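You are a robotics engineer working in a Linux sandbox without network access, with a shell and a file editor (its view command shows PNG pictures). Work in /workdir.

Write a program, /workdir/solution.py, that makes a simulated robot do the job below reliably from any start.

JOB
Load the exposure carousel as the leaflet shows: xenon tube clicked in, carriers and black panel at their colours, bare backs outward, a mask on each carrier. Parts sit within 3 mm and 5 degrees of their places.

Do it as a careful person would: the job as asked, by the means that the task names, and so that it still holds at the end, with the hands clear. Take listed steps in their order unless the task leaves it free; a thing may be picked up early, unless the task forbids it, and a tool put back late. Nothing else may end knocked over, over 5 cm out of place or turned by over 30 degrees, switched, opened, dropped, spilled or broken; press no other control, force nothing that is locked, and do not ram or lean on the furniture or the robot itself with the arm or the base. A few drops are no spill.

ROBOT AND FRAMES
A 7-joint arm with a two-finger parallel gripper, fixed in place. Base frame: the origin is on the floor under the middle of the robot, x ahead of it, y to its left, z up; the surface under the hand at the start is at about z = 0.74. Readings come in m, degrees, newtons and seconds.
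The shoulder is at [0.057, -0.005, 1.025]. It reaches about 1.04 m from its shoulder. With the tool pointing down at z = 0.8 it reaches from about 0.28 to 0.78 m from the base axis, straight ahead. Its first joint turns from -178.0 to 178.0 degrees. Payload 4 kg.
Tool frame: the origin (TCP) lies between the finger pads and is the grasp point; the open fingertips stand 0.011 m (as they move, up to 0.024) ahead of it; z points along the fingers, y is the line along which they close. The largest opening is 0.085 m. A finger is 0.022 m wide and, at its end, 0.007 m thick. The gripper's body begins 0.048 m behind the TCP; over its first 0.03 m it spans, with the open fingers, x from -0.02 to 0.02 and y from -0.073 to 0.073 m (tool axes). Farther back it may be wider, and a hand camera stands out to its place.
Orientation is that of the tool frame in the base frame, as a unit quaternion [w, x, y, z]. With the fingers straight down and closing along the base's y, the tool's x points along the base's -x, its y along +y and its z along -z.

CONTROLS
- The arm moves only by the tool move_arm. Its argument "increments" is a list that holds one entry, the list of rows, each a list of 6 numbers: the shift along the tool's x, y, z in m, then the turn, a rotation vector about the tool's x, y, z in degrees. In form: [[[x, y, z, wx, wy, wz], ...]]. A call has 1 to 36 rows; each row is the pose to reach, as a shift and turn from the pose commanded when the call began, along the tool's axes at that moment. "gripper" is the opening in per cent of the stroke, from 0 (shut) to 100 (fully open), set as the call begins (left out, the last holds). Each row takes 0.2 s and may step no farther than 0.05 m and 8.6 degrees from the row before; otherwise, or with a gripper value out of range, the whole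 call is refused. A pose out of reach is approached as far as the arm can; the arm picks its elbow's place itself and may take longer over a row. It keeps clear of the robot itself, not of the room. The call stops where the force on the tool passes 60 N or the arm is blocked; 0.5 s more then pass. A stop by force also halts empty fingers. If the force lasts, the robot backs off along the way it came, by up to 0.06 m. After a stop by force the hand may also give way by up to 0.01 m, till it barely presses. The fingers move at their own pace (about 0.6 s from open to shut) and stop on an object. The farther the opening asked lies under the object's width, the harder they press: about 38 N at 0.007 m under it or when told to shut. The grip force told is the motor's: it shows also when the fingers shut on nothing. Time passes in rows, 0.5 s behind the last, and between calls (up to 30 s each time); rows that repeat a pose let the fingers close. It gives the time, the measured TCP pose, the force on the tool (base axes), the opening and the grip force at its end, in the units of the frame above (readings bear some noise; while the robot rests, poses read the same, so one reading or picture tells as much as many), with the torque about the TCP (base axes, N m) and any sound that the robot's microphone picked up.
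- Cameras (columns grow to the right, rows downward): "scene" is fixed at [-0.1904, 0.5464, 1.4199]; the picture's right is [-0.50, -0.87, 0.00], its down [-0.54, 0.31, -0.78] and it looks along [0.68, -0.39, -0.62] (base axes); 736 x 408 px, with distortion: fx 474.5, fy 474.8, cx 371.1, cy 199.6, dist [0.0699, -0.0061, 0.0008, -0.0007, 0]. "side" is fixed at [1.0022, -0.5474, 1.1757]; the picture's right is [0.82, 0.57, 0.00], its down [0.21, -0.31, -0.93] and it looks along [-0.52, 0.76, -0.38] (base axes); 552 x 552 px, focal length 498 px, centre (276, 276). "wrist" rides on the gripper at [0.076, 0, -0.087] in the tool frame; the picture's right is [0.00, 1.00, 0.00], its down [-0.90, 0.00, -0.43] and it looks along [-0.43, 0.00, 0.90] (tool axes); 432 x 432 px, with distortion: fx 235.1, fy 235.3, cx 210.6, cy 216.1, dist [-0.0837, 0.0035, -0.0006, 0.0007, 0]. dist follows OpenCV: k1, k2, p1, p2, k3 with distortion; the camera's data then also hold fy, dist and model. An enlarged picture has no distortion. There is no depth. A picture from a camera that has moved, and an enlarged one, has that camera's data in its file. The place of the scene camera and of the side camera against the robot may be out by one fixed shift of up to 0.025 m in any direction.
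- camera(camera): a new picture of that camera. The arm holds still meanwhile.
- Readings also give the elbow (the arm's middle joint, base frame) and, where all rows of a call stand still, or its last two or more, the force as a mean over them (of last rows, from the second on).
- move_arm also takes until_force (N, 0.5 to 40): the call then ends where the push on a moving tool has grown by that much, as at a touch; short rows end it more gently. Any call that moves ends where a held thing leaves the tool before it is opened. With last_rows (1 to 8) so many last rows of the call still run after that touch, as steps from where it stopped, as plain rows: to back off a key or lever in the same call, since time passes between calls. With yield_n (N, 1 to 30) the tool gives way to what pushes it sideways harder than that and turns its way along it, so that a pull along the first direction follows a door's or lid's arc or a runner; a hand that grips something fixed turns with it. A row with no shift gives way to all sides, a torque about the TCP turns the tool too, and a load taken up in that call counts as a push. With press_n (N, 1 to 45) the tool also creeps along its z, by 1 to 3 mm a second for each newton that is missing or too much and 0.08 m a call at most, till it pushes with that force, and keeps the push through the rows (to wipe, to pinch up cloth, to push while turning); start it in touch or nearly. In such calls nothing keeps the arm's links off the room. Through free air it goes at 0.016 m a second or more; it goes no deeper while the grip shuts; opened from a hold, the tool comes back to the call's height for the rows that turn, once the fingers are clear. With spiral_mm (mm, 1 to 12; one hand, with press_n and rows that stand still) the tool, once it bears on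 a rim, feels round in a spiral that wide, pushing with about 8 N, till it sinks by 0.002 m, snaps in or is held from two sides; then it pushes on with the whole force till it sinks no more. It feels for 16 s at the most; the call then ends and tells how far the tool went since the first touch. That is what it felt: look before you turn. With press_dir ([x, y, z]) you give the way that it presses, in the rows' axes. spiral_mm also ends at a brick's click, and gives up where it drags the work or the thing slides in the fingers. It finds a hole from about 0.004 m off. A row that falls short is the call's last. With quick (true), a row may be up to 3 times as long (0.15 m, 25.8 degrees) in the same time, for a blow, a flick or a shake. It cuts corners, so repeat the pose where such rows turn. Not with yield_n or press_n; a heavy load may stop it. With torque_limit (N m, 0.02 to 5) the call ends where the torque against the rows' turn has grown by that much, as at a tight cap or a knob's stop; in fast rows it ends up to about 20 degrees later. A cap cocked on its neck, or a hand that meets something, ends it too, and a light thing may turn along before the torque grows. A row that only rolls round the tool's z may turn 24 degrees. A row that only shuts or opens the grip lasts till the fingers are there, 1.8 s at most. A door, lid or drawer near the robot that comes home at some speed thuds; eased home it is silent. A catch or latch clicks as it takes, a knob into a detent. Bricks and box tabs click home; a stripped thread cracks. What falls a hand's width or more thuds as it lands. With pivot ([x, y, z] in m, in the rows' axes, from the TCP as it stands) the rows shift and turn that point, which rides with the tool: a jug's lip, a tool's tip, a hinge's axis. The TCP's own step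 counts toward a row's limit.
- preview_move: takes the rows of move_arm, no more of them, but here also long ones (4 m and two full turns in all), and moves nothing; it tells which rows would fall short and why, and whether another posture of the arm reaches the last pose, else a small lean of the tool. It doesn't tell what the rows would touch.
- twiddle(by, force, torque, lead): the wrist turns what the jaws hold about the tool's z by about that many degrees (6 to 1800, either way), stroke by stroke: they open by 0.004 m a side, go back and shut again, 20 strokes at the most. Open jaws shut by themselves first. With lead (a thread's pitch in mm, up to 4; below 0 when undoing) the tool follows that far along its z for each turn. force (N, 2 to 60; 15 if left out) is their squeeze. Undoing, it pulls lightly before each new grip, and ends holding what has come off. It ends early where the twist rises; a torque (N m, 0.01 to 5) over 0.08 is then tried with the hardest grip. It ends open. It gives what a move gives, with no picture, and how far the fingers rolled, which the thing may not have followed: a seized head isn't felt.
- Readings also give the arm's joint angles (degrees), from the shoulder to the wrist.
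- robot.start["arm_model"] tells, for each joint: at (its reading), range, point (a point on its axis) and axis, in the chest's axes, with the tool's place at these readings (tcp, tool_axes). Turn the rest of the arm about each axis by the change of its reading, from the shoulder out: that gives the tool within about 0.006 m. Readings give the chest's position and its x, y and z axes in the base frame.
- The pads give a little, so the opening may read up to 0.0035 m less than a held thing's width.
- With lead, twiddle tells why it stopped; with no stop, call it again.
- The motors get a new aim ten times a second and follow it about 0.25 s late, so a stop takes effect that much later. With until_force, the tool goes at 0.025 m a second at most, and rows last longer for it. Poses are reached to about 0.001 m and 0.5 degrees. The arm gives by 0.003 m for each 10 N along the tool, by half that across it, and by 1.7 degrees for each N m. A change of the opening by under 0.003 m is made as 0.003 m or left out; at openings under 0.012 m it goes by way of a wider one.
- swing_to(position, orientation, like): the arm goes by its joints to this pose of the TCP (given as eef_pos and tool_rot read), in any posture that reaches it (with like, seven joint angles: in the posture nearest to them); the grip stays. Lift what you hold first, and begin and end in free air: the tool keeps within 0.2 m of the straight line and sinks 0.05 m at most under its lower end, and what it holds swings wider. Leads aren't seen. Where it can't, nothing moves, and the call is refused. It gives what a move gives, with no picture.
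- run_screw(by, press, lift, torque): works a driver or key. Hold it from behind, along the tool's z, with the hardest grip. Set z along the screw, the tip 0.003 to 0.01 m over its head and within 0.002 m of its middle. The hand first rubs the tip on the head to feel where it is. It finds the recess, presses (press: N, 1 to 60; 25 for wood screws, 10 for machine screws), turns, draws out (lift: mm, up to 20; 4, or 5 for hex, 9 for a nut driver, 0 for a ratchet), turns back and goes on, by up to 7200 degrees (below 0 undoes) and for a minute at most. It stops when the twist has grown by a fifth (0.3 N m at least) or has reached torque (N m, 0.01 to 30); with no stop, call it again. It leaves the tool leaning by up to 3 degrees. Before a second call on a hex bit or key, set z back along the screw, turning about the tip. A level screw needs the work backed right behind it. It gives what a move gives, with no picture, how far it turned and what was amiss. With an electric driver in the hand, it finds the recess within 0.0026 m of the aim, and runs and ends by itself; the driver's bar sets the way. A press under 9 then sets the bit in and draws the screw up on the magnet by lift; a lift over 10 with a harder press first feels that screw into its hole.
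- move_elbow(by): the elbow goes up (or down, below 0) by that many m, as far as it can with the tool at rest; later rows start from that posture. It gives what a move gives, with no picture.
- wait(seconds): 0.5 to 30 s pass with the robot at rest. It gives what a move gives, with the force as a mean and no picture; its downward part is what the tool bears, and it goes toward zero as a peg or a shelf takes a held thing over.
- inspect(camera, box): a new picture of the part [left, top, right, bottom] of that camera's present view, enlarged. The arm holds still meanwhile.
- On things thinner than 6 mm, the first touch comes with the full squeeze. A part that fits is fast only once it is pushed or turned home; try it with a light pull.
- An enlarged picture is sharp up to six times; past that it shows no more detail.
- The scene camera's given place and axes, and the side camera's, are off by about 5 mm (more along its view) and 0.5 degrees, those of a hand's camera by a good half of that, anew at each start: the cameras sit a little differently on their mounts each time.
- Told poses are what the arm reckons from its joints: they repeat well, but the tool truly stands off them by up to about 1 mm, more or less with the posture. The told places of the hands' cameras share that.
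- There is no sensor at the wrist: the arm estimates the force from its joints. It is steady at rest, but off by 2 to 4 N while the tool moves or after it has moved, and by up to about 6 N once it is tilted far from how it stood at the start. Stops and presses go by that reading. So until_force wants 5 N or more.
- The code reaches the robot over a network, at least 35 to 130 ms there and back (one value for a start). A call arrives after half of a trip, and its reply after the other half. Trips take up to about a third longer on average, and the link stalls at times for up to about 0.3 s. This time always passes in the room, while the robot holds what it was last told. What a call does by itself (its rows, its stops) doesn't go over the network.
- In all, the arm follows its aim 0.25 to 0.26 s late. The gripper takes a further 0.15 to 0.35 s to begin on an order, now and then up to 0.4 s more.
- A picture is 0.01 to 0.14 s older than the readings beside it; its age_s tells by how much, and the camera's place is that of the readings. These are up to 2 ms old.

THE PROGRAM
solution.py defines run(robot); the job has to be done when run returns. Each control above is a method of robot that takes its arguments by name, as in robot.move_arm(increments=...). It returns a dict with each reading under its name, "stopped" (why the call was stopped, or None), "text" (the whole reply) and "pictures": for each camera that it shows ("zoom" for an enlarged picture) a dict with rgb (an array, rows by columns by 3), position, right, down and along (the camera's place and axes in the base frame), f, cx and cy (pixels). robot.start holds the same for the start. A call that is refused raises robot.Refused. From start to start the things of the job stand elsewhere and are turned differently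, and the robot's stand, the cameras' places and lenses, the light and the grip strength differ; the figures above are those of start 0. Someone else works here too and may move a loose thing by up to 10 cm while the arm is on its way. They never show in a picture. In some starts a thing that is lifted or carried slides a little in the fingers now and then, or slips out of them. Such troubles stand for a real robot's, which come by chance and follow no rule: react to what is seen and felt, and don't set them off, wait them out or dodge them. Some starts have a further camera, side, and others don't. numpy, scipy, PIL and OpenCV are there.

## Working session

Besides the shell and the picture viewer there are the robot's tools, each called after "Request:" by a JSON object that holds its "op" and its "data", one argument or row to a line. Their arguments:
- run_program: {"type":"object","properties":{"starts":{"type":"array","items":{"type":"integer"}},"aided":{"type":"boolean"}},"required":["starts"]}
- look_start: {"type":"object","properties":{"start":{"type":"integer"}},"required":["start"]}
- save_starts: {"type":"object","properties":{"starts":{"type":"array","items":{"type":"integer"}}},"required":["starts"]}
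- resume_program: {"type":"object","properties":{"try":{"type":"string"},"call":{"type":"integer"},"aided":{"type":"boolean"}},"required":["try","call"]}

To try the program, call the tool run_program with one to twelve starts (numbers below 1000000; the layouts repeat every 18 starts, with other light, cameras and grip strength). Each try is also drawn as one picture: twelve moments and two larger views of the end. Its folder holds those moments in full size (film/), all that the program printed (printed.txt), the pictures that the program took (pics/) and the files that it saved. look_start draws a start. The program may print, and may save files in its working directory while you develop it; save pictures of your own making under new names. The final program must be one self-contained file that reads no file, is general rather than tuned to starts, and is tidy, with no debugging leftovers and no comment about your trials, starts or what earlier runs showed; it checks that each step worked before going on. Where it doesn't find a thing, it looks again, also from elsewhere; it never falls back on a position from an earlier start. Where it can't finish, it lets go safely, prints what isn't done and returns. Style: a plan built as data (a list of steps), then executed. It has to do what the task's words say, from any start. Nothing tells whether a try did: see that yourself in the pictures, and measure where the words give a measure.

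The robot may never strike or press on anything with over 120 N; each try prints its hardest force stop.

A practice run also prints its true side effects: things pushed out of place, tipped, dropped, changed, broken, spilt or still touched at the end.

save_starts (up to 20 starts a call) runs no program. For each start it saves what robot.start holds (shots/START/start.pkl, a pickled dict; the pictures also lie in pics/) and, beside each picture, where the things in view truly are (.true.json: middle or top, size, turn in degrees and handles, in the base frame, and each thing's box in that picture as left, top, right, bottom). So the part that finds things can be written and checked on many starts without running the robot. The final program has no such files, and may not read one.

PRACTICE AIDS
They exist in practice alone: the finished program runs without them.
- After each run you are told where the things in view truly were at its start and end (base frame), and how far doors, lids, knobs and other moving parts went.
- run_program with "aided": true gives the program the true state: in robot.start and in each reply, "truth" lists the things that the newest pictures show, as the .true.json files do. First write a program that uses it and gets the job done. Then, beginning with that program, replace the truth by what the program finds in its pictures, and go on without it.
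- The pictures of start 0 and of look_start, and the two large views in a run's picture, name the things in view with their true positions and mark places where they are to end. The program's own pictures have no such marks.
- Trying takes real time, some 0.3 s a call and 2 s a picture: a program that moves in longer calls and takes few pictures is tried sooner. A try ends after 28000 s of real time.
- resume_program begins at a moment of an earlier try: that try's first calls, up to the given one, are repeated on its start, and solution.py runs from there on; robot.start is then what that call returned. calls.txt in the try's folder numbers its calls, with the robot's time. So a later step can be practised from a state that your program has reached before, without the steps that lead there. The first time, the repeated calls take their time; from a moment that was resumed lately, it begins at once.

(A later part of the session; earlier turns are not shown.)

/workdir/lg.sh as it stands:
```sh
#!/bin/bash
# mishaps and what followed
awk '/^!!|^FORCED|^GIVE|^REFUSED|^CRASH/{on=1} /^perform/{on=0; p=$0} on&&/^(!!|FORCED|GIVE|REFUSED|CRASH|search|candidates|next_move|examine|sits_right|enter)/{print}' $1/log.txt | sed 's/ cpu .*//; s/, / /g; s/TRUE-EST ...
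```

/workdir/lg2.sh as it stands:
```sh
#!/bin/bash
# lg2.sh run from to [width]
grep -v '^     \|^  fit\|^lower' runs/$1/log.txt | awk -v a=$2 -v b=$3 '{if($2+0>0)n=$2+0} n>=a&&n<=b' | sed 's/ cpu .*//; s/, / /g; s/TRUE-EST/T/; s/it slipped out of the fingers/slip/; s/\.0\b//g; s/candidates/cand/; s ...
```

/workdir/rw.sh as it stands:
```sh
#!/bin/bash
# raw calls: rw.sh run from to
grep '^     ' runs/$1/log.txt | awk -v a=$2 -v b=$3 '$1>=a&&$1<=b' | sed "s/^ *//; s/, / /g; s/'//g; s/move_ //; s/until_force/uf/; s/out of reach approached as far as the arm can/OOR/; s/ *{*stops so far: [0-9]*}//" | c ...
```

Request:
{"op": "run_program", "data": {
  "starts": [100,101,102,103,104,105,106,107,108,109,110,111]
}}

```text
start 100: the program ran to its end; ended at 1099 s after 821 calls; force stops 0; side effects: none; picture: runs/015_start100/film.png
truly, at the start (base frame, m): red specimen carrier middle [0.269, 0.479, 0.81], turned -21.0 degrees; cover mask middle [0.565, 0.036, 0.759], turned -62.0 degrees; yellow specimen carrier middle [0.179, 0.427, 0.81], turned -21.0 degrees; cover mask middle [0.641, 0.046, 0.759], turned -127.0 degrees; green specimen carrier middle [0.146, 0.526, 0.81], turned -21.0 degrees; cover mask middle [0.641, -0.08, 0.759], turned -108.0 degrees; blue specimen carrier middle [0.241, 0.404, 0.81], turned -21.0 degrees; cover mask middle [0.685, 0.139, 0.759], turned -121.0 degrees; purple specimen carrier middle [0.331, 0.455, 0.81], turned -21.0 degrees; cover mask middle [0.665, -0.012, 0.759], turned 117.0 degrees; orange specimen carrier middle [0.208, 0.502, 0.81], turned -21.0 degrees; cover mask middle [0.596, -0.039, 0.759], turned 95.0 degrees; black panel middle [0.117, 0.451, 0.81], turned -21.0 degrees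; filter cylinder middle [0.647, 0.247, 0.802], turned 108.0 degrees; filter cover middle [0.757, 0.067, 0.75], turned -140.0 degrees; xenon tube middle [0.302, 0.38, 0.806], turned -21.0 degrees
truly, at the end (base frame, m): 
The carousel is loaded.

start 101: the program ran to its end; ended at 853 s after 627 calls; force stops 0; side effects: none; picture: runs/015_start101/film.png
truly, at the start (base frame, m): red specimen carrier middle [0.367, 0.333, 0.81], turned -70.0 degrees; cover mask middle [0.427, 0.142, 0.759], turned 84.0 degrees; yellow specimen carrier middle [0.269, 0.367, 0.81], turned -70.0 degrees; cover mask middle [0.675, -0.036, 0.759], turned 69.0 degrees; green specimen carrier middle [0.322, 0.457, 0.81], turned -70.0 degrees; cover mask middle [0.602, -0.072, 0.759], turned -119.0 degrees; blue specimen carrier middle [0.292, 0.305, 0.81], turned -70.0 degrees; cover mask middle [0.567, 0.035, 0.759], turned 82.0 degrees; purple specimen carrier middle [0.39, 0.271, 0.81], turned -70.0 degrees; cover mask middle [0.637, 0.13, 0.759], turned -58.0 degrees; orange specimen carrier middle [0.344, 0.395, 0.81], turned -70.0 degrees; cover mask middle [0.735, -0.085, 0.759], turned 168.0 degrees; black panel middle [0.247, 0.429, 0.81], turned -70.0 degrees; filter cylinder middle [0.728, 0.081, 0.802], turned 9.0 degrees; filter cover middle [0.704, 0.301, 0.75], turned 136.0 degrees; xenon tube middle [0.314, 0.243, 0.806], turned -70.0 degrees
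truly, at the end (base frame, m): red specimen carrier middle [0.494, 0.212, 0.81], turned 135.0 degrees; cover mask middle [0.619, 0.29, 0.785], turned -71.0 degrees; yellow specimen carrier middle [0.556, 0.19, 0.81], turned -174.0 degrees; cover mask middle [0.573, 0.337, 0.785], turned -20.0 degrees; green specimen carrier middle [0.613, 0.225, 0.81], turned -122.0 degrees; cover mask middle [0.613, 0.225, 0.785], turned -122.0 degrees; blue specimen carrier middle [0.619, 0.29, 0.81], turned -71.0 degrees; cover mask middle [0.494, 0.212, 0.785], turned 135.0 degrees; purple specimen carrier middle [0.573, 0.337, 0.81], turned -20.0 degrees; cover mask middle [0.556, 0.189, 0.785], turned 6.0 degrees; orange specimen carrier middle [0.507, 0.33, 0.81], turned 32.0 degrees; cover mask middle [0.507, 0.33, 0.785], turned -147.0 degrees; black panel middle [0.472, 0.274, 0.81], turned 84.0 degrees; filter cylinder middle [0.547, 0.265, 0.812], turned 157.0 degrees; filter cover middle [0.547, 0.264, 0.877], turned 91.0 degrees; xenon tube middle [0.548, 0.265, 0.806], turned 169.0 degrees
The carousel is loaded.

start 102: the program ran to its end; ended at 1016 s after 737 calls; force stops 0; side effects: none; picture: runs/015_start102/film.png
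truly, at the start (base frame, m): red specimen carrier middle [0.272, 0.401, 0.81], turned -49.0 degrees; cover mask middle [0.567, 0.073, 0.759], turned 115.0 degrees; yellow specimen carrier middle [0.168, 0.398, 0.81], turned -49.0 degrees; cover mask middle [0.701, 0.078, 0.759], turned -123.0 degrees; green specimen carrier middle [0.185, 0.5, 0.81], turned -49.0 degrees; cover mask middle [0.668, -0.048, 0.759], turned 93.0 degrees; blue specimen carrier middle [0.211, 0.348, 0.81], turned -49.0 degrees; cover mask middle [0.609, 0.158, 0.759], turned 118.0 degrees; purple specimen carrier middle [0.315, 0.351, 0.81], turned -49.0 degrees; cover mask middle [0.62, 0.03, 0.759], turned 112.0 degrees; orange specimen carrier middle [0.228, 0.45, 0.81], turned -49.0 degrees; cover mask middle [0.803, 0.114, 0.759], turned 74.0 degrees; black panel middle [0.125, 0.448, 0.81], turned -49.0 degrees; filter cylinder middle [0.536, -0.023, 0.802], turned -49.0 degrees; filter cover middle [0.459, 0.131, 0.75], turned -146.0 degrees; xenon tube middle [0.254, 0.298, 0.806], turned -49.0 degrees
truly, at the end (base frame, m): red specimen carrier middle [0.459, 0.247, 0.81], turned 135.0 degrees; cover mask middle [0.52, 0.224, 0.785], turned 6.0 degrees; yellow specimen carrier middle [0.521, 0.225, 0.81], turned -174.0 degrees; cover mask middle [0.584, 0.326, 0.785], turned 109.0 degrees; green specimen carrier middle [0.577, 0.261, 0.81], turned -123.0 degrees; cover mask middle [0.458, 0.246, 0.785], turned 135.0 degrees; blue specimen carrier middle [0.584, 0.326, 0.81], turned -71.0 degrees; cover mask middle [0.471, 0.365, 0.785], turned -148.0 degrees; purple specimen carrier middle [0.537, 0.372, 0.81], turned -19.0 degrees; cover mask middle [0.576, 0.261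, 0.785], turned 57.0 degrees; orange specimen carrier middle [0.472, 0.365, 0.81], turned 32.0 degrees; cover mask middle [0.537, 0.373, 0.785], turned -18.0 degrees; black panel middle [0.437, 0.309, 0.81], turned 83.0 degrees; filter cylinder middle [0.512, 0.301, 0.812], turned 174.0 degrees; filter cover middle [0.511, 0.301, 0.877], turned 174.0 degrees; xenon tube middle [0.513, 0.301, 0.806], turned -139.0 degrees
The carousel is loaded.

start 103: the program ran to its end; ended at 869 s after 629 calls; force stops 0; side effects: none; picture: runs/015_start103/film.png
truly, at the start (base frame, m): red specimen carrier middle [0.386, 0.663, 0.81], turned -37.0 degrees; cover mask middle [0.513, 0.164, 0.759], turned -123.0 degrees; yellow specimen carrier middle [0.285, 0.638, 0.81], turned -37.0 degrees; cover mask middle [0.672, 0.096, 0.759], turned -93.0 degrees; green specimen carrier middle [0.28, 0.742, 0.81], turned -37.0 degrees; cover mask middle [0.619, -0.002, 0.759], turned -34.0 degrees; blue specimen carrier middle [0.338, 0.599, 0.81], turned -37.0 degrees; cover mask middle [0.674, 0.351, 0.759], turned -59.0 degrees; purple specimen carrier middle [0.439, 0.624, 0.81], turned -37.0 degrees; cover mask middle [0.622, 0.324, 0.759], turned 76.0 degrees; orange specimen carrier middle [0.333, 0.702, 0.81], turned -37.0 degrees; cover mask middle [0.611, 0.183, 0.759], turned -21.0 degrees; black panel middle [0.232, 0.678, 0.81], turned -37.0 degrees; filter cylinder middle [0.318, 0.418, 0.802], turned 4.0 degrees; filter cover middle [0.494, 0.234, 0.75], turned -24.0 degrees; xenon tube middle [0.391, 0.56, 0.806], turned -37.0 degrees
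truly, at the end (base frame, m): red specimen carrier middle [0.423, 0.353, 0.81], turned 134.0 degrees; cover mask middle [0.542, 0.366, 0.785], turned -122.0 degrees; yellow specimen carrier middle [0.485, 0.331, 0.81], turned -174.0 degrees; cover mask middle [0.549, 0.432, 0.785], turned 108.0 degrees; green specimen carrier middle [0.542, 0.366, 0.81], turned -123.0 degrees; cover mask middle [0.437, 0.472, 0.785], turned 32.0 degrees; blue specimen carrier middle [0.549, 0.432, 0.81], turned -71.0 degrees; cover mask middle [0.502, 0.478, 0.785], turned 160.0 degrees; purple specimen carrier middle [0.502, 0.478, 0.81], turned -20.0 degrees; cover mask middle [0.485, 0.331, 0.785], turned 7.0 degrees; orange specimen carrier middle [0.437, 0.471, 0.81], turned 32.0 degrees; cover mask middle [0.424, 0.353, 0.785], turned -45.0 degrees; black panel middle [0.401, 0.415, 0.81], turned 83.0 degrees; filter cylinder middle [0.477, 0.406, 0.812], turned -123.0 degrees; filter cover middle [0.477, 0.406, 0.877], turned 176.0 degrees; xenon tube middle [0.477, 0.407, 0.806], turned -141.0 degrees
The carousel is loaded.

start 104: the program ran to its end; ended at 1201 s after 789 calls; force stops 0; side effects: none; picture: runs/015_start104/film.png
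truly, at the start (base frame, m): red specimen carrier middle [0.35, 0.559, 0.81], turned -66.0 degrees; cover mask middle [0.559, 0.183, 0.759], turned 123.0 degrees; yellow specimen carrier middle [0.25, 0.587, 0.81], turned -66.0 degrees; cover mask middle [0.656, 0.083, 0.759], turned 107.0 degrees; green specimen carrier middle [0.296, 0.679, 0.81], turned -66.0 degrees; cover mask middle [0.728, 0.016, 0.759], turned -161.0 degrees; blue specimen carrier middle [0.276, 0.526, 0.81], turned -66.0 degrees; cover mask middle [0.697, 0.276, 0.759], turned 36.0 degrees; purple specimen carrier middle [0.376, 0.498, 0.81], turned -66.0 degrees; cover mask middle [0.655, 0.171, 0.759], turned -40.0 degrees; orange specimen carrier middle [0.323, 0.619, 0.81], turned -66.0 degrees; cover mask middle [0.748, 0.163, 0.759], turned -114.0 degrees; black panel middle [0.223, 0.647, 0.81], turned -66.0 degrees; filter cylinder middle [0.529, 0.259, 0.802], turned -143.0 degrees; filter cover middle [0.793, 0.254, 0.75], turned 0.0 degrees; xenon tube middle [0.303, 0.466, 0.806], turned -66.0 degrees
truly, at the end (base frame, m): red specimen carrier middle [0.494, 0.353, 0.81], turned 135.0 degrees; cover mask middle [0.556, 0.331, 0.785], turned 7.0 degrees; yellow specimen carrier middle [0.556, 0.331, 0.81], turned -173.0 degrees; cover mask middle [0.507, 0.471, 0.785], turned 32.0 degrees; green specimen carrier middle [0.613, 0.366, 0.81], turned -122.0 degrees; cover mask middle [0.574, 0.479, 0.785], turned 160.0 degrees; blue specimen carrier middle [0.62, 0.432, 0.81], turned -71.0 degrees; cover mask middle [0.612, 0.366, 0.785], turned 57.0 degrees; purple specimen carrier middle [0.574, 0.478, 0.81], turned -20.0 degrees; cover mask middle [0.494, 0.353, 0.785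], turned -45.0 degrees; orange specimen carrier middle [0.507, 0.471, 0.81], turned 32.0 degrees; cover mask middle [0.619, 0.431, 0.785], turned -71.0 degrees; black panel middle [0.472, 0.415, 0.81], turned 84.0 degrees; filter cylinder middle [0.547, 0.407, 0.812], turned 69.0 degrees; filter cover middle [0.547, 0.408, 0.877], turned 7.0 degrees; xenon tube middle [0.548, 0.407, 0.806], turned 41.0 degrees
The carousel is loaded.

start 105: the program ran to its end; ended at 936 s after 718 calls; force stops 0; side effects: none; picture: runs/015_start105/film.png
truly, at the start (base frame, m): red specimen carrier middle [0.303, 0.548, 0.81], turned -48.0 degrees; cover mask middle [0.407, 0.182, 0.759], turned -11.0 degrees; yellow specimen carrier middle [0.2, 0.543, 0.81], turned -48.0 degrees; cover mask middle [0.523, 0.066, 0.759], turned 93.0 degrees; green specimen carrier middle [0.215, 0.646, 0.81], turned -48.0 degrees; cover mask middle [0.626, 0.008, 0.759], turned -80.0 degrees; blue specimen carrier middle [0.244, 0.495, 0.81], turned -48.0 degrees; cover mask middle [0.579, 0.208, 0.759], turned 101.0 degrees; purple specimen carrier middle [0.348, 0.5, 0.81], turned -48.0 degrees; cover mask middle [0.454, 0.097, 0.759], turned -17.0 degrees; orange specimen carrier middle [0.259, 0.597, 0.81], turned -48.0 degrees; cover mask middle [0.634, 0.072, 0.759], turned -44.0 degrees; black panel middle [0.155, 0.592, 0.81], turned -48.0 degrees; filter cylinder middle [0.617, 0.366, 0.802], turned -138.0 degrees; filter cover middle [0.675, 0.169, 0.75], turned 116.0 degrees; xenon tube middle [0.289, 0.446, 0.806], turned -48.0 degrees
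truly, at the end (base frame, m): red specimen carrier middle [0.424, 0.282, 0.81], turned 135.0 degrees; cover mask middle [0.437, 0.4, 0.785], turned 31.0 degrees; yellow specimen carrier middle [0.486, 0.26, 0.81], turned -174.0 degrees; cover mask middle [0.549, 0.361, 0.785], turned -71.0 degrees; green specimen carrier middle [0.541, 0.295, 0.81], turned -123.0 degrees; cover mask middle [0.485, 0.26, 0.785], turned -174.0 degrees; blue specimen carrier middle [0.549, 0.361, 0.81], turned -71.0 degrees; cover mask middle [0.503, 0.407, 0.785], turned -19.0 degrees; purple specimen carrier middle [0.503, 0.408, 0.81], turned -19.0 degrees; cover mask middle [0.541, 0.294, 0.785], turned 57.0 degrees; orange specimen carrier middle [0.437, 0.401, 0.81], turned 32.0 degrees; cover mask middle [0.424, 0.281, 0.785], turned -45.0 degrees; black panel middle [0.402, 0.344, 0.81], turned 83.0 degrees; filter cylinder middle [0.477, 0.335, 0.812], turned 70.0 degrees; filter cover middle [0.476, 0.335, 0.877], turned -3.0 degrees; xenon tube middle [0.477, 0.336, 0.806], turned -139.0 degrees
The carousel is loaded.

start 106: the program ran to its end; ended at 853 s after 625 calls; force stops 0; side effects: none; picture: runs/015_start106/film.png
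truly, at the start (base frame, m): red specimen carrier middle [0.327, 0.404, 0.81], turned -70.0 degrees; cover mask middle [0.493, 0.057, 0.759], turned -145.0 degrees; yellow specimen carrier middle [0.229, 0.438, 0.81], turned -70.0 degrees; cover mask middle [0.569, -0.018, 0.759], turned -26.0 degrees; green specimen carrier middle [0.281, 0.527, 0.81], turned -70.0 degrees; cover mask middle [0.648, 0.004, 0.759], turned -59.0 degrees; blue specimen carrier middle [0.252, 0.376, 0.81], turned -70.0 degrees; cover mask middle [0.684, 0.217, 0.759], turned -103.0 degrees; purple specimen carrier middle [0.35, 0.342, 0.81], turned -70.0 degrees; cover mask middle [0.685, 0.139, 0.759], turned -47.0 degrees; orange specimen carrier middle [0.304, 0.465, 0.81], turned -70.0 degrees; cover mask middle [0.746, -0.108, 0.759], turned 176.0 degrees; black panel middle [0.206, 0.499, 0.81], turned -70.0 degrees; filter cylinder middle [0.779, 0.193, 0.802], turned -94.0 degrees; filter cover middle [0.583, 0.092, 0.75], turned -126.0 degrees; xenon tube middle [0.275, 0.314, 0.806], turned -70.0 degrees
truly, at the end (base frame, m): red specimen carrier middle [0.494, 0.211, 0.81], turned 135.0 degrees; cover mask middle [0.612, 0.225, 0.785], turned -121.0 degrees; yellow specimen carrier middle [0.556, 0.19, 0.81], turned -174.0 degrees; cover mask middle [0.508, 0.329, 0.785], turned 32.0 degrees; green specimen carrier middle [0.612, 0.224, 0.81], turned -121.0 degrees; cover mask middle [0.556, 0.19, 0.785], turned 6.0 degrees; blue specimen carrier middle [0.62, 0.291, 0.81], turned -70.0 degrees; cover mask middle [0.495, 0.211, 0.785], turned -44.0 degrees; purple specimen carrier middle [0.573, 0.337, 0.81], turned -19.0 degrees; cover mask middle [0.62, 0.29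, 0.785], turned 111.0 degrees; orange specimen carrier middle [0.508, 0.329, 0.81], turned 32.0 degrees; cover mask middle [0.573, 0.337, 0.785], turned 161.0 degrees; black panel middle [0.472, 0.273, 0.81], turned 84.0 degrees; filter cylinder middle [0.548, 0.264, 0.812], turned 160.0 degrees; filter cover middle [0.547, 0.263, 0.877], turned -114.0 degrees; xenon tube middle [0.548, 0.265, 0.806], turned 170.0 degrees
The carousel is loaded.

start 107: the program ran to its end; ended at 801 s after 628 calls; force stops 0; side effects: none; picture: runs/015_start107/film.png
truly, at the start (base frame, m): red specimen carrier middle [0.298, 0.541, 0.81], turned -23.0 degrees; cover mask middle [0.516, 0.065, 0.759], turned -83.0 degrees; yellow specimen carrier middle [0.206, 0.492, 0.81], turned -23.0 degrees; cover mask middle [0.532, 0.0, 0.759], turned 17.0 degrees; green specimen carrier middle [0.176, 0.592, 0.81], turned -23.0 degrees; cover mask middle [0.604, -0.036, 0.759], turned 55.0 degrees; blue specimen carrier middle [0.267, 0.467, 0.81], turned -23.0 degrees; cover mask middle [0.448, 0.066, 0.759], turned -40.0 degrees; purple specimen carrier middle [0.358, 0.515, 0.81], turned -23.0 degrees; cover mask middle [0.722, 0.033, 0.759], turned 84.0 degrees; orange specimen carrier middle [0.237, 0.566, 0.81], turned -23.0 degrees; cover mask middle [0.616, -0.101, 0.759], turned -155.0 degrees; black panel middle [0.145, 0.518, 0.81], turned -23.0 degrees; filter cylinder middle [0.624, 0.277, 0.802], turned 138.0 degrees; filter cover middle [0.748, 0.133, 0.75], turned -106.0 degrees; xenon tube middle [0.328, 0.441, 0.806], turned -23.0 degrees
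truly, at the end (base frame, m): red specimen carrier middle [0.388, 0.247, 0.81], turned 135.0 degrees; cover mask middle [0.507, 0.259, 0.785], turned -122.0 degrees; yellow specimen carrier middle [0.45, 0.225, 0.81], turned -174.0 degrees; cover mask middle [0.388, 0.247, 0.785], turned 135.0 degrees; green specimen carrier middle [0.507, 0.26, 0.81], turned -122.0 degrees; cover mask middle [0.514, 0.327, 0.785], turned -71.0 degrees; blue specimen carrier middle [0.514, 0.326, 0.81], turned -71.0 degrees; cover mask middle [0.467, 0.373, 0.785], turned 161.0 degrees; purple specimen carrier middle [0.467, 0.373, 0.81], turned -19.0 degrees; cover mask middle [0.45, 0.226, 0.785], turned 6.0 degrees; orange specimen carrier middle [0.402, 0.365, 0.81], turned 33.0 degrees; cover mask middle [0.403, 0.365, 0.785], turned -147.0 degrees; black panel middle [0.366, 0.309, 0.81], turned 83.0 degrees; filter cylinder middle [0.441, 0.3, 0.812], turned -71.0 degrees; filter cover middle [0.441, 0.299, 0.877], turned 154.0 degrees; xenon tube middle [0.442, 0.301, 0.806], turned 169.0 degrees
The carousel is loaded.

start 108: the program ran to its end; ended at 2051 s after 1214 calls; force stops 0; side effects: none; picture: runs/015_start108/film.png
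truly, at the start (base frame, m): red specimen carrier middle [0.35, 0.389, 0.81], turned -64.0 degrees; cover mask middle [0.665, 0.032, 0.759], turned 93.0 degrees; yellow specimen carrier middle [0.249, 0.413, 0.81], turned -64.0 degrees; cover mask middle [0.628, -0.066, 0.759], turned -52.0 degrees; green specimen carrier middle [0.291, 0.508, 0.81], turned -64.0 degrees; cover mask middle [0.723, -0.11, 0.759], turned -71.0 degrees; blue specimen carrier middle [0.278, 0.354, 0.81], turned -64.0 degrees; cover mask middle [0.517, 0.067, 0.759], turned 69.0 degrees; purple specimen carrier middle [0.379, 0.33, 0.81], turned -64.0 degrees; cover mask middle [0.711, -0.033, 0.759], turned 40.0 degrees; orange specimen carrier middle [0.321, 0.448, 0.81], turned -64.0 degrees; cover mask middle [0.809, -0.077, 0.759], turned -87.0 degrees; black panel middle [0.22, 0.472, 0.81], turned -64.0 degrees; filter cylinder middle [0.813, 0.173, 0.802], turned -89.0 degrees; filter cover middle [0.799, 0.047, 0.75], turned 139.0 degrees; xenon tube middle [0.308, 0.295, 0.806], turned -64.0 degrees
truly, at the end (base frame, m): red specimen carrier middle [0.53, 0.175, 0.81], turned 135.0 degrees; cover mask middle [0.593, 0.153, 0.785], turned 7.0 degrees; yellow specimen carrier middle [0.592, 0.154, 0.81], turned -173.0 degrees; cover mask middle [0.655, 0.255, 0.785], turned 110.0 degrees; green specimen carrier middle [0.648, 0.189, 0.81], turned -122.0 degrees; cover mask middle [0.542, 0.294, 0.785], turned 31.0 degrees; blue specimen carrier middle [0.655, 0.255, 0.81], turned -70.0 degrees; cover mask middle [0.648, 0.189, 0.785], turned -121.0 degrees; purple specimen carrier middle [0.608, 0.302, 0.81], turned -19.0 degrees; cover mask middle [0.53, 0.175, 0.785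], turned 135.0 degrees; orange specimen carrier middle [0.543, 0.294, 0.81], turned 32.0 degrees; cover mask middle [0.655, 0.256, 0.823], turned 109.0 degrees; black panel middle [0.507, 0.239, 0.81], turned 84.0 degrees; filter cylinder middle [0.583, 0.23, 0.812], turned 179.0 degrees; filter cover middle [0.582, 0.23, 0.877], turned 124.0 degrees; xenon tube middle [0.583, 0.23, 0.806], turned 167.0 degrees
Stopped: the mask is not in sight. Not done: mask to the purple slot.

start 109: the program ran to its end; ended at 857 s after 650 calls; force stops 0; side effects: none; picture: runs/015_start109/film.png
truly, at the start (base frame, m): red specimen carrier middle [0.302, 0.515, 0.81], turned -26.0 degrees; cover mask middle [0.537, 0.099, 0.759], turned -171.0 degrees; yellow specimen carrier middle [0.208, 0.472, 0.81], turned -26.0 degrees; cover mask middle [0.737, 0.097, 0.759], turned -127.0 degrees; green specimen carrier middle [0.184, 0.572, 0.81], turned -26.0 degrees; cover mask middle [0.668, 0.103, 0.759], turned -18.0 degrees; blue specimen carrier middle [0.267, 0.443, 0.81], turned -26.0 degrees; cover mask middle [0.618, 0.221, 0.759], turned 81.0 degrees; purple specimen carrier middle [0.362, 0.486, 0.81], turned -26.0 degrees; cover mask middle [0.72, 0.226, 0.759], turned 59.0 degrees; orange specimen carrier middle [0.243, 0.543, 0.81], turned -26.0 degrees; cover mask middle [0.628, 0.008, 0.759], turned -99.0 degrees; black panel middle [0.149, 0.5, 0.81], turned -26.0 degrees; filter cylinder middle [0.662, -0.072, 0.802], turned 20.0 degrees; filter cover middle [0.504, 0.178, 0.75], turned 165.0 degrees; xenon tube middle [0.327, 0.414, 0.806], turned -26.0 degrees
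truly, at the end (base frame, m): red specimen carrier middle [0.494, 0.282, 0.81], turned 135.0 degrees; cover mask middle [0.557, 0.26, 0.785], turned -174.0 degrees; yellow specimen carrier middle [0.556, 0.26, 0.81], turned -173.0 degrees; cover mask middle [0.612, 0.296, 0.785], turned -122.0 degrees; green specimen carrier middle [0.612, 0.296, 0.81], turned -122.0 degrees; cover mask middle [0.62, 0.361, 0.785], turned 110.0 degrees; blue specimen carrier middle [0.62, 0.361, 0.81], turned -70.0 degrees; cover mask middle [0.494, 0.281, 0.785], turned 135.0 degrees; purple specimen carrier middle [0.573, 0.408, 0.81], turned -19.0 degrees; cover mask middle [0.573, 0.409, 0.785], turned -19.0 degrees; orange specimen carrier middle [0.507, 0.4, 0.81], turned 32.0 degrees; cover mask middle [0.508, 0.4, 0.785], turned -148.0 degrees; black panel middle [0.473, 0.344, 0.81], turned 83.0 degrees; filter cylinder middle [0.548, 0.335, 0.812], turned 52.0 degrees; filter cover middle [0.547, 0.335, 0.877], turned -117.0 degrees; xenon tube middle [0.548, 0.336, 0.806], turned 169.0 degrees
The carousel is loaded.

start 110: the program ran to its end; ended at 823 s after 607 calls; force stops 0; side effects: none; picture: runs/015_start110/film.png
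truly, at the start (base frame, m): red specimen carrier middle [0.351, 0.624, 0.81], turned -49.0 degrees; cover mask middle [0.498, 0.169, 0.759], turned -44.0 degrees; yellow specimen carrier middle [0.247, 0.622, 0.81], turned -49.0 degrees; cover mask middle [0.597, 0.117, 0.759], turned -141.0 degrees; green specimen carrier middle [0.265, 0.724, 0.81], turned -49.0 degrees; cover mask middle [0.661, 0.046, 0.759], turned -136.0 degrees; blue specimen carrier middle [0.29, 0.572, 0.81], turned -49.0 degrees; cover mask middle [0.369, 0.265, 0.759], turned 169.0 degrees; purple specimen carrier middle [0.394, 0.574, 0.81], turned -49.0 degrees; cover mask middle [0.431, 0.204, 0.759], turned -126.0 degrees; orange specimen carrier middle [0.308, 0.674, 0.81], turned -49.0 degrees; cover mask middle [0.761, 0.18, 0.759], turned -43.0 degrees; black panel middle [0.204, 0.672, 0.81], turned -49.0 degrees; filter cylinder middle [0.645, 0.28, 0.802], turned 1.0 degrees; filter cover middle [0.798, 0.262, 0.75], turned 108.0 degrees; xenon tube middle [0.333, 0.522, 0.806], turned -49.0 degrees
truly, at the end (base frame, m): red specimen carrier middle [0.423, 0.352, 0.81], turned 135.0 degrees; cover mask middle [0.541, 0.365, 0.785], turned -123.0 degrees; yellow specimen carrier middle [0.486, 0.331, 0.81], turned -174.0 degrees; cover mask middle [0.423, 0.352, 0.785], turned 136.0 degrees; green specimen carrier middle [0.541, 0.366, 0.81], turned -122.0 degrees; cover mask middle [0.437, 0.472, 0.785], turned -149.0 degrees; blue specimen carrier middle [0.549, 0.431, 0.81], turned -71.0 degrees; cover mask middle [0.486, 0.33, 0.785], turned -174.0 degrees; purple specimen carrier middle [0.502, 0.479, 0.81], turned -19.0 degrees; cover mask middle [0.549, 0.431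, 0.785], turned 110.0 degrees; orange specimen carrier middle [0.437, 0.472, 0.81], turned 32.0 degrees; cover mask middle [0.503, 0.478, 0.785], turned -19.0 degrees; black panel middle [0.401, 0.415, 0.81], turned 84.0 degrees; filter cylinder middle [0.476, 0.407, 0.812], turned 157.0 degrees; filter cover middle [0.475, 0.407, 0.877], turned 47.0 degrees; xenon tube middle [0.477, 0.407, 0.806], turned 169.0 degrees
The carousel is loaded.

start 111: the program ran to its end; ended at 1031 s after 797 calls; force stops 0; side effects: none; picture: runs/015_start111/film.png
truly, at the start (base frame, m): red specimen carrier middle [0.333, 0.411, 0.81], turned -21.0 degrees; cover mask middle [0.597, 0.047, 0.759], turned 140.0 degrees; yellow specimen carrier middle [0.243, 0.359, 0.81], turned -21.0 degrees; cover mask middle [0.673, -0.103, 0.759], turned -158.0 degrees; green specimen carrier middle [0.21, 0.457, 0.81], turned -21.0 degrees; cover mask middle [0.734, -0.152, 0.759], turned 173.0 degrees; blue specimen carrier middle [0.305, 0.336, 0.81], turned -21.0 degrees; cover mask middle [0.54, 0.028, 0.759], turned 90.0 degrees; purple specimen carrier middle [0.395, 0.388, 0.81], turned -21.0 degrees; cover mask middle [0.731, -0.005, 0.759], turned 8.0 degrees; orange specimen carrier middle [0.271, 0.434, 0.81], turned -21.0 degrees; cover mask middle [0.779, -0.105, 0.759], turned 126.0 degrees; black panel middle [0.181, 0.382, 0.81], turned -21.0 degrees; filter cylinder middle [0.762, 0.189, 0.802], turned -36.0 degrees; filter cover middle [0.844, -0.058, 0.75], turned -138.0 degrees; xenon tube middle [0.367, 0.313, 0.806], turned -21.0 degrees
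truly, at the end (base frame, m): red specimen carrier middle [0.53, 0.176, 0.81], turned 136.0 degrees; cover mask middle [0.542, 0.294, 0.785], turned -148.0 degrees; yellow specimen carrier middle [0.591, 0.155, 0.81], turned -174.0 degrees; cover mask middle [0.591, 0.155, 0.785], turned -173.0 degrees; green specimen carrier middle [0.648, 0.19, 0.81], turned -122.0 degrees; cover mask middle [0.655, 0.255, 0.785], turned 110.0 degrees; blue specimen carrier middle [0.655, 0.255, 0.81], turned -70.0 degrees; cover mask middle [0.647, 0.19, 0.785], turned 58.0 degrees; purple specimen carrier middle [0.609, 0.302, 0.81], turned -20.0 degrees; cover mask middle [0.53, 0.176, 0.785], turned 136.0 degrees; orange specimen carrier middle [0.542, 0.294, 0.81], turned 32.0 degrees; cover mask middle [0.609, 0.301, 0.785], turned 161.0 degrees; black panel middle [0.508, 0.239, 0.81], turned 84.0 degrees; filter cylinder middle [0.583, 0.23, 0.812], turned -151.0 degrees; filter cover middle [0.582, 0.229, 0.877], turned -84.0 degrees; xenon tube middle [0.583, 0.23, 0.806], turned 169.0 degrees
The carousel is loaded.
```

```bash
cd /workdir; for s in 100 101 102 103 104 105 106 107 108 109 110 111; do echo "== $s"; ./lg.sh runs/015_start$s 150 | grep -v "^candidates\|^enter\|^examine" | head -22; done
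```

```text
== 100
!! 524 mask>blue/put slip
search 543 -> mask ([649.5 -34.0 746.6] [-90.0 0.0 -127.3]) 
next_move 543 -> mask cost 0.0+5.9 spot 0.028 side 0 tilt 0 slant 0/0 open 0.0292 rel 0.036 final from [682.4 140.6 740.0]
!! 654 mask>blue/put it does not go into its guide
== 101
== 102
!! 297 purple>purple/put slip
search 315 -> purple ([436.4 409.7 744.0] [-90.0 0.0 40.5]) 
next_move 315 -> purple cost 34.2+19.9 spot 0.102 side -90 tilt 30 slant 60/30 open 0.061 rel 0.0 final from [436.4 409.7 744.0]
sits_right 349 -> True 
!! 433 black>black/put slip
search 451 -> black ([126.2 445.0 758.7] [0.1 -15.0 -50.5]) 
next_move 451 -> black cost 1.2+2.6 spot 0.102 side 90 tilt 8 slant 17/8 open 0.061 rel 0.0 final from [126.2 445.0 758.7]
sits_right 490 -> True 
== 103
== 104
!! 211 yellow>yellow/put slip
search 228 -> yellow ([400.0 397.3 744.0] [-90.0 -0.0 158.7]) 
next_move 228 -> yellow cost 23.3+88.9 spot 0.102 side -90 tilt 90 slant 0/0 open 0.061 rel 0.0 ('STAGE' ([348.7 406.9 744.0] [-90.0 0.0 -150.0])) fro
next_move 248 -> yellow cost 31.7+20.9 spot 0.102 side -90 tilt 30 slant 60/30 open 0.061 rel 0.0 final from [348.7 406.9 744.0]
!! 265 yellow>yellow/put slip
search 282 -> yellow ([345.7 371.7 744.0] [-90.0 0.0 -128.0]) 
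next_move 282 -> yellow cost 25.5+39.8 spot 0.102 side 90 tilt 53 slant 37/53 open 0.052 rel 0.0 ('STAGE' ([297.0 679.9 750.0] [0.0 0.0 -66.3])) from 
next_move 308 -> yellow cost 5.1+7.6 spot 0.102 side 90 tilt 15 slant 15/15 open 0.052 rel 0.0 final from [296.8 679.7 750.0]
sits_right 340 -> True 
!! 497 mask>red/put slip
search 514 -> mask ([741.8 -17.2 746.6] [-90.0 -0.0 15.9]) 
next_move 514 -> mask cost 0.0+5.9 spot 0.028 side 180 tilt 0 slant 0/0 open 0.0292 rel 0.036 final from [655.1 170.7 740.0]
sits_right 553 -> True 
== 105
== 106
== 107
== 108
!! 313 purple>purple/put slip
search 330 -> purple ([378.8 329.7 750.0] [-0.0 -0.0 -64.1]) 
next_move 330 -> purple cost 2.4+2.4 spot 0.102 side 90 tilt 0 slant 0/0 open 0.052 rel 0.0 final from [378.8 329.7 750.0]
sits_right 363 -> True 
!! 968 mask>purple/next_move the mask is not in sight
!! 1079 mask>purple/next_move the mask is not in sight
!! 1213 mask>purple/next_move the mask is not in sight
== 109
!! 327 orange>orange/put slip
search 345 -> orange ([244.3 543.9 750.0] [-0.0 -0.0 -27.1]) 
next_move 345 -> orange cost 0.0+2.6 spot 0.102 side 90 tilt 0 slant 0/0 open 0.061 rel 0.0 final from [244.3 543.9 750.0]
sits_right 377 -> True 
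== 110
== 111
!! 125 cover>centre/examine it is not where it was seen
search 142 -> cover ([901.5 -37.0 740.0] [0.0 0.0 -3.9]) 
next_move 142 -> cover cost 3.2+2.7 spot 0.02 side 0 tilt 30 slant 30/30 open 0.072 rel 0.0 final from [901.5 -37.0 740.0]
sits_right 178 -> True 
!! 585 mask>yellow/put it does not go into its guide
```

View /workdir/runs/015_start100/film.png

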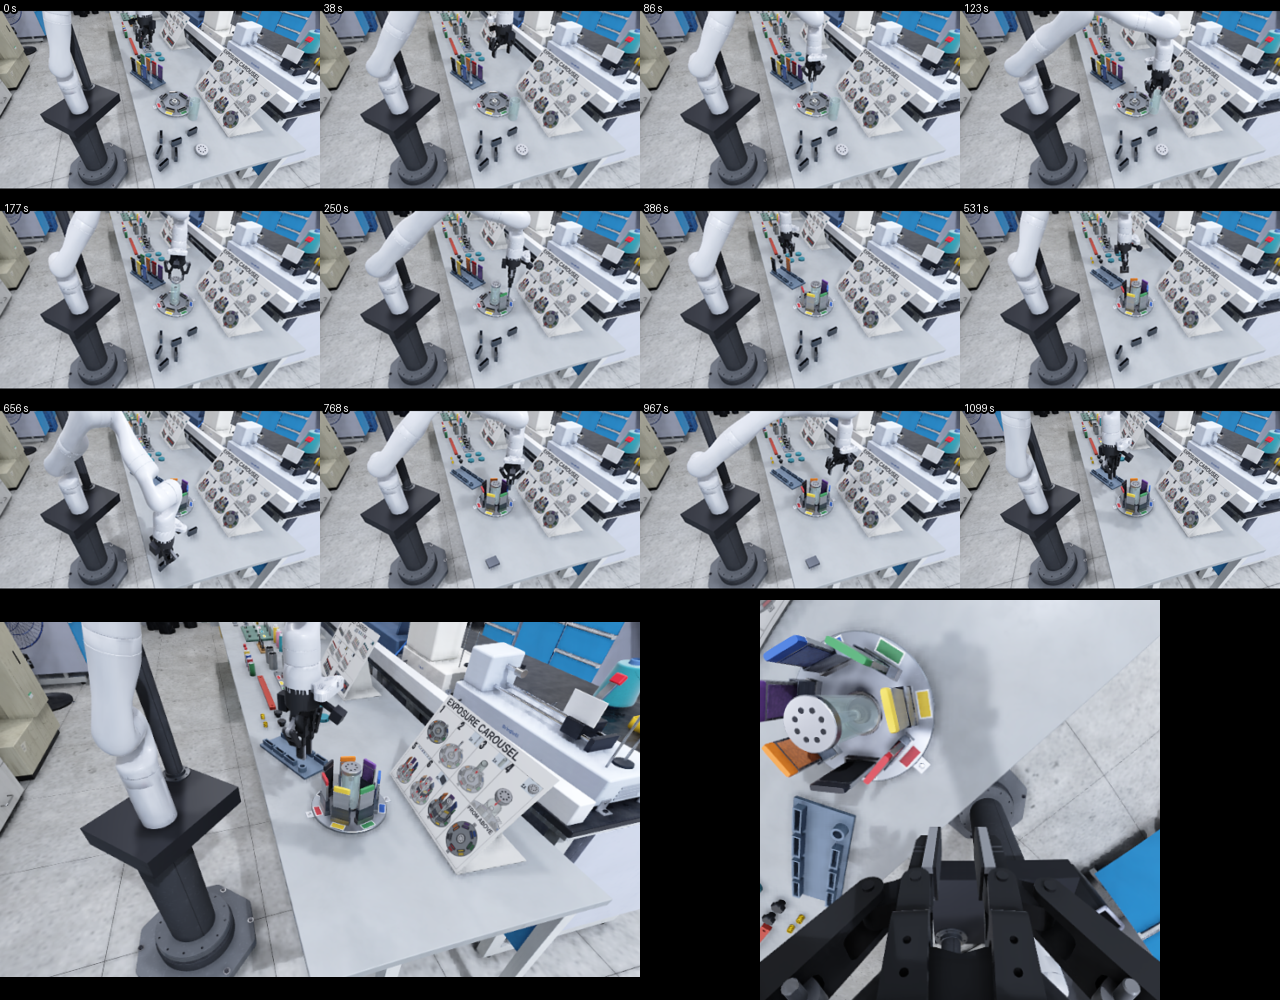

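```bash
cd /workdir && ./lg2.sh 015_start108 520 800 150 | grep -v "^cand" | tail -42; grep -n "fit " runs/015_start108/log.txt | awk '$3>590 && $3<720' | cut -c1-110 | tail -42
```

```text
enter 532 -> True
sits_right 536 -> True 
perform 536 ===== mask to the yellow slot
mv 536 -> mask cost 0+5.9 spot 0.028 side 0 tilt 0 slant 0/0 open 0.0292 rel 0.036 final from [663.3 32.9 740]
examine 542 -> 
enter 570 -> True
sits_right 574 -> True 
perform 574 ===== mask to the green slot
mv 574 -> mask cost 0+5.9 spot 0.028 side 180 tilt 0 slant 0/0 open 0.0292 rel 0.036 final from [516.4 68 740]
examine 581 -> 
enter 608 -> True
sits_right 612 -> True 
perform 612 ===== mask to the blue slot
mv 612 -> mask cost 0+5.9 spot 0.028 side 180 tilt 0 slant 0/0 open 0.0292 rel 0.036 final from [625.9 -66 740]
examine 618 -> 
enter 639 -> False
enter 647 -> False
enter 652 -> True
sits_right 658 -> False 
look_over 667 -> ([298.4 401.8 750] [0 0 -63.9]) []
look_over 691 -> ([298.4 401.8 750] [0 0 -63.9]) []
look_over 716 -> ([298.4 401.8 750] [0 0 -63.9]) []
look_over 725 -> ([298.4 401.8 750] [0 0 -63.9]) []
look_over 746 -> ([298.4 401.8 750] [0 0 -63.9]) []
look_over 754 -> ([298.4 401.8 750] [0 0 -63.9]) []
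look_over 774 -> ([298.4 401.8 750] [0 0 -63.9]) []
look_over 784 -> ([298.4 401.8 750] [0 0 -63.9]) []
look_over 800 -> ([298.4 401.8 750] [0 0 -63.9]) []
750:  fit 600 measure_hold 0.63 [0.5, -0.3, 0.2] [0.0, 0.0, 0.1]
751:  fit 600 measure_hold 0.63 [0.4, -0.4, 0.3] [0.0, 0.1, 0.0]
752:  fit 600 measure_hold 0.49 [1.8, 0.1, -1.2] [-0.1, 0.0, 0.3]
753:  fit 600 measure_hold 0.49 [2.3, 0.2, -4.8] [-0.2, 1.3, 0.1]
754:  fit 600 measure_hold 0.49 [2.0, 0.1, -1.2] [-0.1, -0.5, 0.3]
755:  fit 600 measure_hold 0.52 [1.1, -0.2, -2.2] [-0.0, 0.9, 0.1]
756:  fit 600 take_aim 0.64 [0.3, 1.0, 0.0] [0.0, 0.0, -0.1]
771:  fit 612 sits_right 0.55 [0.4, 0.1, 0.2] [0.0, 0.0, 0.0]
777:  fit 615 examine 0.71 [0.1, -0.7, 0.2] [0.0, 0.0, -0.2]
780:  fit 618 examine 0.59 [-0.1, -0.6, 0.1] [0.0, 0.0, 0.1]
781:  fit 618 examine 0.75 [-0.2, 0.0, 0.0] [0.0, 0.0, 0.0]
797:  fit 634 measure_hold 0.67 [-1.1, -0.0, -0.1] [-0.1, 0.2, 0.0]
798:  fit 634 measure_hold 0.67 [-1.0, -0.0, -0.2] [-0.1, 0.2, 0.0]
799:  fit 634 measure_hold 0.53 [-1.7, -0.2, 5.9] [0.0, 0.0, -0.1]
800:  fit 634 measure_hold 0.67 [-1.1, -0.0, -0.1] [-0.1, 0.5, 0.0]
801:  fit 634 measure_hold 0.53 [-2.9, -0.1, 6.0] [0.0, 3.2, -0.1]
802:  fit 634 measure_hold 0.68 [-1.1, -0.0, -0.1] [-0.1, 0.5, 0.0]
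803:  fit 634 take_aim 0.73 [-2.7, 0.7, 0.0] [0.0, 0.0, 0.0]
812:  fit 642 measure_hold 0.66 [0.2, -0.4, -0.1] [-0.1, -0.1, -0.0]
813:  fit 642 measure_hold 0.63 [0.4, -0.3, -1.1] [-0.1, -0.0, 0.1]
814:  fit 642 measure_hold 0.49 [1.1, -0.1, -1.0] [-0.4, 0.0, 0.5]
815:  fit 642 measure_hold 0.63 [0.5, -0.3, -1.1] [-0.1, -0.2, 0.1]
816:  fit 642 measure_hold 0.4 [-3.2, 0.1, -3.1] [-0.3, -6.3, 0.1]
817:  fit 642 measure_hold 0.66 [0.4, -0.3, -0.2] [-0.1, -0.5, 0.0]
818:  fit 642 take_aim 0.71 [-2.5, 0.6, 0.0] [0.0, 0.0, 0.0]
837:  fit 656 sits_right 0.48 [3.2, -0.1, 0.2] [0.0, 0.0, 0.0]
839:  fit 658 sits_right 0.46 [3.0, -0.6, 0.0] [0.0, 0.0, 0.0]
885:  fit 716 look_over 0.24 [-0.9, 0.3, 0.0] [0.0, 0.0, -0.3]
```

```bash
cd /workdir && ./rw.sh 015_start108 630 660 150; grep "^!!\|^search\|^cand\|^sits\|^perform\|^next_move" runs/015_start108/log.txt | awk '$2>=655' | cut -c1-150 | head -24; grep "take_aim [0-9]\|sits_right [0-9]\|perform" runs/015_start108/log.txt | awk '{n=($1=="fit")?$2:$2} n>170&&n<660' | grep "fit\|perform" | cut -c1-80 | sed 's/  fit//; s/, / /g' | tr '\n' ';' | cut -c1-3000
```

```text
630 4  828.9 [0.6953 0.1919 0.9382] [-1.2 -0.4 2.0] 0.0133 23.0 [10 58 -26 35 22 89 73] 
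631 2  830.0 [0.6711 0.2086 0.9381] [-0.1 -0.4 1.4] 0.0133 22.3 [10 55 -28 43 23 86 80] 
632 1  830.8 [0.6712 0.2085 0.938] [-0.1 -0.4 1.6] 0.0133 22.4 [10 55 -28 43 23 86 80] 
635 11 {uf: 8} 834.0 [0.6544 0.2568 0.9221] [0.8 -1.6 3.4] 0.0133 21.6 [14 56 -30 44 24 84 75] 
636 2 {uf: 8} 835.0 [0.6543 0.2577 0.9172] [1.4 -1.0 4.0] 0.0133 22.0 [14 56 -30 45 24 83 75] 
637 1  835.8 [0.6547 0.2566 0.9169] [1.2 -0.7 4.0] 0.0133 22.2 [14 56 -30 45 24 83 75] 
638 10 {uf: 7} 837.7 [0.6545 0.2567 0.9125] [0.0 0.1 2.9] 0.0133 22.1 [14 56 -30 46 25 82 74] {stopped: stopped in row 7: the force on the tool change
639 1  838.5 [0.6542 0.258 0.9169] [0.5 0.4 2.6] 0.0133 22.0 [14 56 -29 45 24 84 75] 
640 2  839.6 [0.6713 0.2083 0.938] [0.9 1.4 3.8] 0.0133 22.3 [10 56 -30 43 24 86 80] 
643 11 {uf: 8} 842.9 [0.6543 0.2572 0.9224] [1.1 -1.0 2.9] 0.0133 22.0 [14 56 -29 44 24 84 75] 
644 2 {uf: 8} 843.9 [0.6543 0.2571 0.917] [-1.4 -0.9 5.0] 0.0133 22.2 [14 56 -29 45 24 84 75] 
645 1  844.6 [0.6552 0.2573 0.9166] [-1.8 -1.1 4.6] 0.0133 22.0 [14 56 -29 44 24 84 75] 
646 10 {uf: 7} 846.6 [0.656 0.258 0.9125] [-0.3 -1.7 5.3] 0.0133 22.2 [14 56 -29 45 24 82 75] {stopped: stopped in row 7: the force on the tool change
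647 1  847.3 [0.6535 0.2564 0.9163] [0.1 -0.6 3.6] 0.0133 22.0 [14 56 -29 45 24 83 75] 
648 2 {uf: 8} 848.3 [0.6546 0.257 0.9209] [0.8 -0.2 2.9] 0.0133 23.1 [14 56 -29 44 24 84 76] 
649 2 {uf: 8} 849.3 [0.6548 0.2566 0.9167] [-0.1 0.0 4.6] 0.0133 22.3 [14 56 -29 44 24 84 75] 
650 1  850.0 [0.6558 0.2572 0.9164] [0.5 2.0 4.6] 0.0133 22.2 [14 57 -29 44 24 84 76] 
651 10 {uf: 7} 852.6 [0.6561 0.2573 0.8965] [-0.2 -1.1 2.8] 0.0133 22.5 [14 57 -29 46 24 81 75] 
652 18 {uf: 7} 856.8 [0.6556 0.2573 0.844] [1.4 -0.7 4.4] 0.0133 22.2 [13 60 -28 51 25 74 74] 
653 1 {gripper: 23.8} 858.0 [0.6556 0.2576 0.8444] [1.1 0.3 5.0] 0.0205 0.1 [13 60 -28 51 25 74 74] 
654 4  859.5 [0.6557 0.2581 0.9301] [1.0 -0.9 4.1] 0.0205 0.0 [14 56 -28 42 23 86 76] 
655 7  861.6 [0.6814 0.2163 0.9324] [-0.4 -1.0 2.5] 0.0205 0.0 [14 57 -19 38 16 87 35] 
657 2  862.8 [0.6382 0.257 0.9321] [2.2 -0.7 2.2] 0.0205 0.1 [17 52 -20 48 15 82 28] 
659 3  864.2 [0.6323 0.3009 0.9928] [-0.3 0.3 1.7] 0.0205 0.0 [24 54 -15 33 12 95 8] 
sits_right 658 -> False  cpu 0.4
candidates 667 -> 4 [(0.5, [832, 379, 763], 13), (0.47, [820, 387, 763], 19), (0.46, [818, 383, 759], 4)] cpu 3.0
candidates 682 -> 6 [(0.41, [802, 389, 766], 17), (0.4, [801, 389, 766], 162), (0.4, [802, 387, 764], 164)] cpu 2.6
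candidates 691 -> 4 [(0.48, [821, 387, 762], 9), (0.47, [831, 400, 748], 93), (0.46, [832, 383, 761], 10)] cpu 3.2
candidates 706 -> 6 [(0.44, [788, 382, 768], 88), (0.44, [800, 371, 766], 158), (0.43, [793, 371, 768], 82)] cpu 2.5
candidates 716 -> 4 [(0.42, [354, 376, 773], 160), (0.36, [357, 376, 769], 0), (0.32, [354, 375, 769], 179)] cpu 3.0
candidates 725 -> 4 [(0.64, [805, -70, 768], 91), (0.63, [805, -69, 768], 90)] cpu 2.4
candidates 736 -> 6 [(0.56, [807, -67, 766], 79)] cpu 1.8
candidates 746 -> 4 [(0.47, [385, 352, 769], 179), (0.45, [308, 502, 770], 3), (0.45, [386, 345, 771], 175)] cpu 2.6
candidates 754 -> 4 [(0.55, [809, -72, 770], 6), (0.54, [808, -72, 771], 173), (0.45, [953, 168, 761], 2)] cpu 2.3
candidates 765 -> 6 [] cpu 1.8
candidates 774 -> 4 [] cpu 2.6
candidates 784 -> 4 [(0.5, [227, 428, 791], 113), (0.5, [227, 427, 789], 60), (0.49, [222, 437, 786], 115)] cpu 2.4
candidates 792 -> 6 [(0.43, [223, 415, 772], 132), (0.42, [227, 402, 783], 127), (0.42, [227, 407, 781], 128)] cpu 2.8
candidates 800 -> 4 [(0.51, [806, -79, 774], 170), (0.45, [805, -78, 777], 175), (0.42, [527, -67, 766], 21)] cpu 1.9
candidates 811 -> 6 [(0.55, [807, -77, 774], 4), (0.54, [806, -78, 775], 1)] cpu 1.7
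candidates 823 -> 4 [(0.54, [208, 465, 773], 3), (0.53, [208, 465, 773], 4), (0.52, [209, 464, 773], 176)] cpu 2.7
candidates 831 -> 6 [(0.5, [208, 465, 772], 163), (0.5, [210, 463, 776], 17), (0.5, [209, 463, 776], 162)] cpu 2.6
search 831 -> mask None  cpu 99.3
next_move 831 -> mask cost 11.4+17.9 spot 0.028 side -90 tilt 8 slant 8/8 open 0.0662 rel 0.048 final from [806.7, -76.8, 740.0] cpu 2.6
sits_right 865 -> True  cpu 0.3
perform 865 ===== mask to the purple slot
candidates 873 -> 4 [] cpu 3.9
candidates 882 -> 4 [] cpu 3.3
 171 take_aim 0.83 [0.1 -0.0 0.0] [0.0 0.0 0.0]; 182 sits_right 0.59 [0.0 0.1 -0.2] [0.0 0.0 0.0];perform 182 ===== blue to the blue slot; 207 take_aim 0.78 [0.2 -0.4 0.0] [0.0 0.0 0.0]; 218 sits_right 0.65 [0.6 -0.2 -0.2] [0.0 0.0 0.0];perform 218 ===== yellow to the yellow slot; 245 take_aim 0.82 [-0.0 0.2 0.0] [0.0 0.0 0.0]; 256 sits_right 0.35 [3.9 -3.1 -0.2] [0.0 0.0 0.0]; 258 sits_right 0.31 [-2.7 -0.4 -0.0] [0.0 0.0 0.0]; 298 sits_right 0.73 [-0.8 -0.1 -0.1] [0.0 0.0 0.0];perform 298 ===== purple to the purple slot; 352 take_aim 0.79 [0.6 -0.2 0.0] [0.0 0.0 0.0]; 363 sits_right 0.59 [-0.2 0.3 -0.1] [0.0 0.0 0.0];perform 363 ===== red to the red slot; 387 take_aim 0.79 [0.1 0.6 0.0] [0.0 0.0 0.0]; 396 sits_right 0.61 [0.4 0.8 -0.2] [0.0 0.0 0.0];perform 396 ===== orange to the orange slot; 416 take_aim 0.81 [0.4 -0.1 0.0] [0.0 0.0 0.0]; 425 sits_right 0.69 [0.0 -0.4 -0.2] [0.0 0.0 0.0];perform 425 ===== black to the black slot; 446 take_aim 0.83 [0.3 0.5 0.0] [0.0 0.0 0.0]; 458 sits_right 0.66 [0.0 0.1 -0.2] [0.0 0.0 0.0];perform 458 ===== mask to the red slot; 486 take_aim 0.72 [-1.8 0.7 0.0] [0.0 0.0 -0.1]; 494 sits_right 0.64 [-0.2 0.6 0.2] [0.0 0.0 0.0];perform 494 ===== mask to the orange slot; 524 take_aim 0.66 [-1.1 -0.1 0.0] [0.0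 0.0 0.2]; 536 sits_right 0.56 [0.4 0.1 0.2] [0.0 0.0 0.0];perform 536 ===== mask to the yellow slot; 562 take_aim 0.59 [-0.4 0.5 0.0] [0.0 0.0 -0.1]; 574 sits_right 0.5 [0.7 -0.9 0.2] [0.0 0.0 0.0];perform 574 ===== mask to the green slot; 600 take_aim 0.64 [0.3 1.0 0.0] [0.0 0.0 -0.1]; 612 sits_right 0.55 [0.4 0.1 0.2] [0.0 0.0 0.0];perform 612 ===== mask to the blue slot; 634 take_aim 0.73 [-2.7 0.7 0.0] [0.0 0.0 0.0]; 642 take_aim 0.71 [-2.5 0.6 0.0] [0.0 0.0 0.0]; 656 sits_right 0.48 [3.2 -0.1 0.2] [0.0 0.0 0.0]; 658 sits_right 0.46 [3.0 -0.6 0.0] [0.0 0.0 0.0];
```

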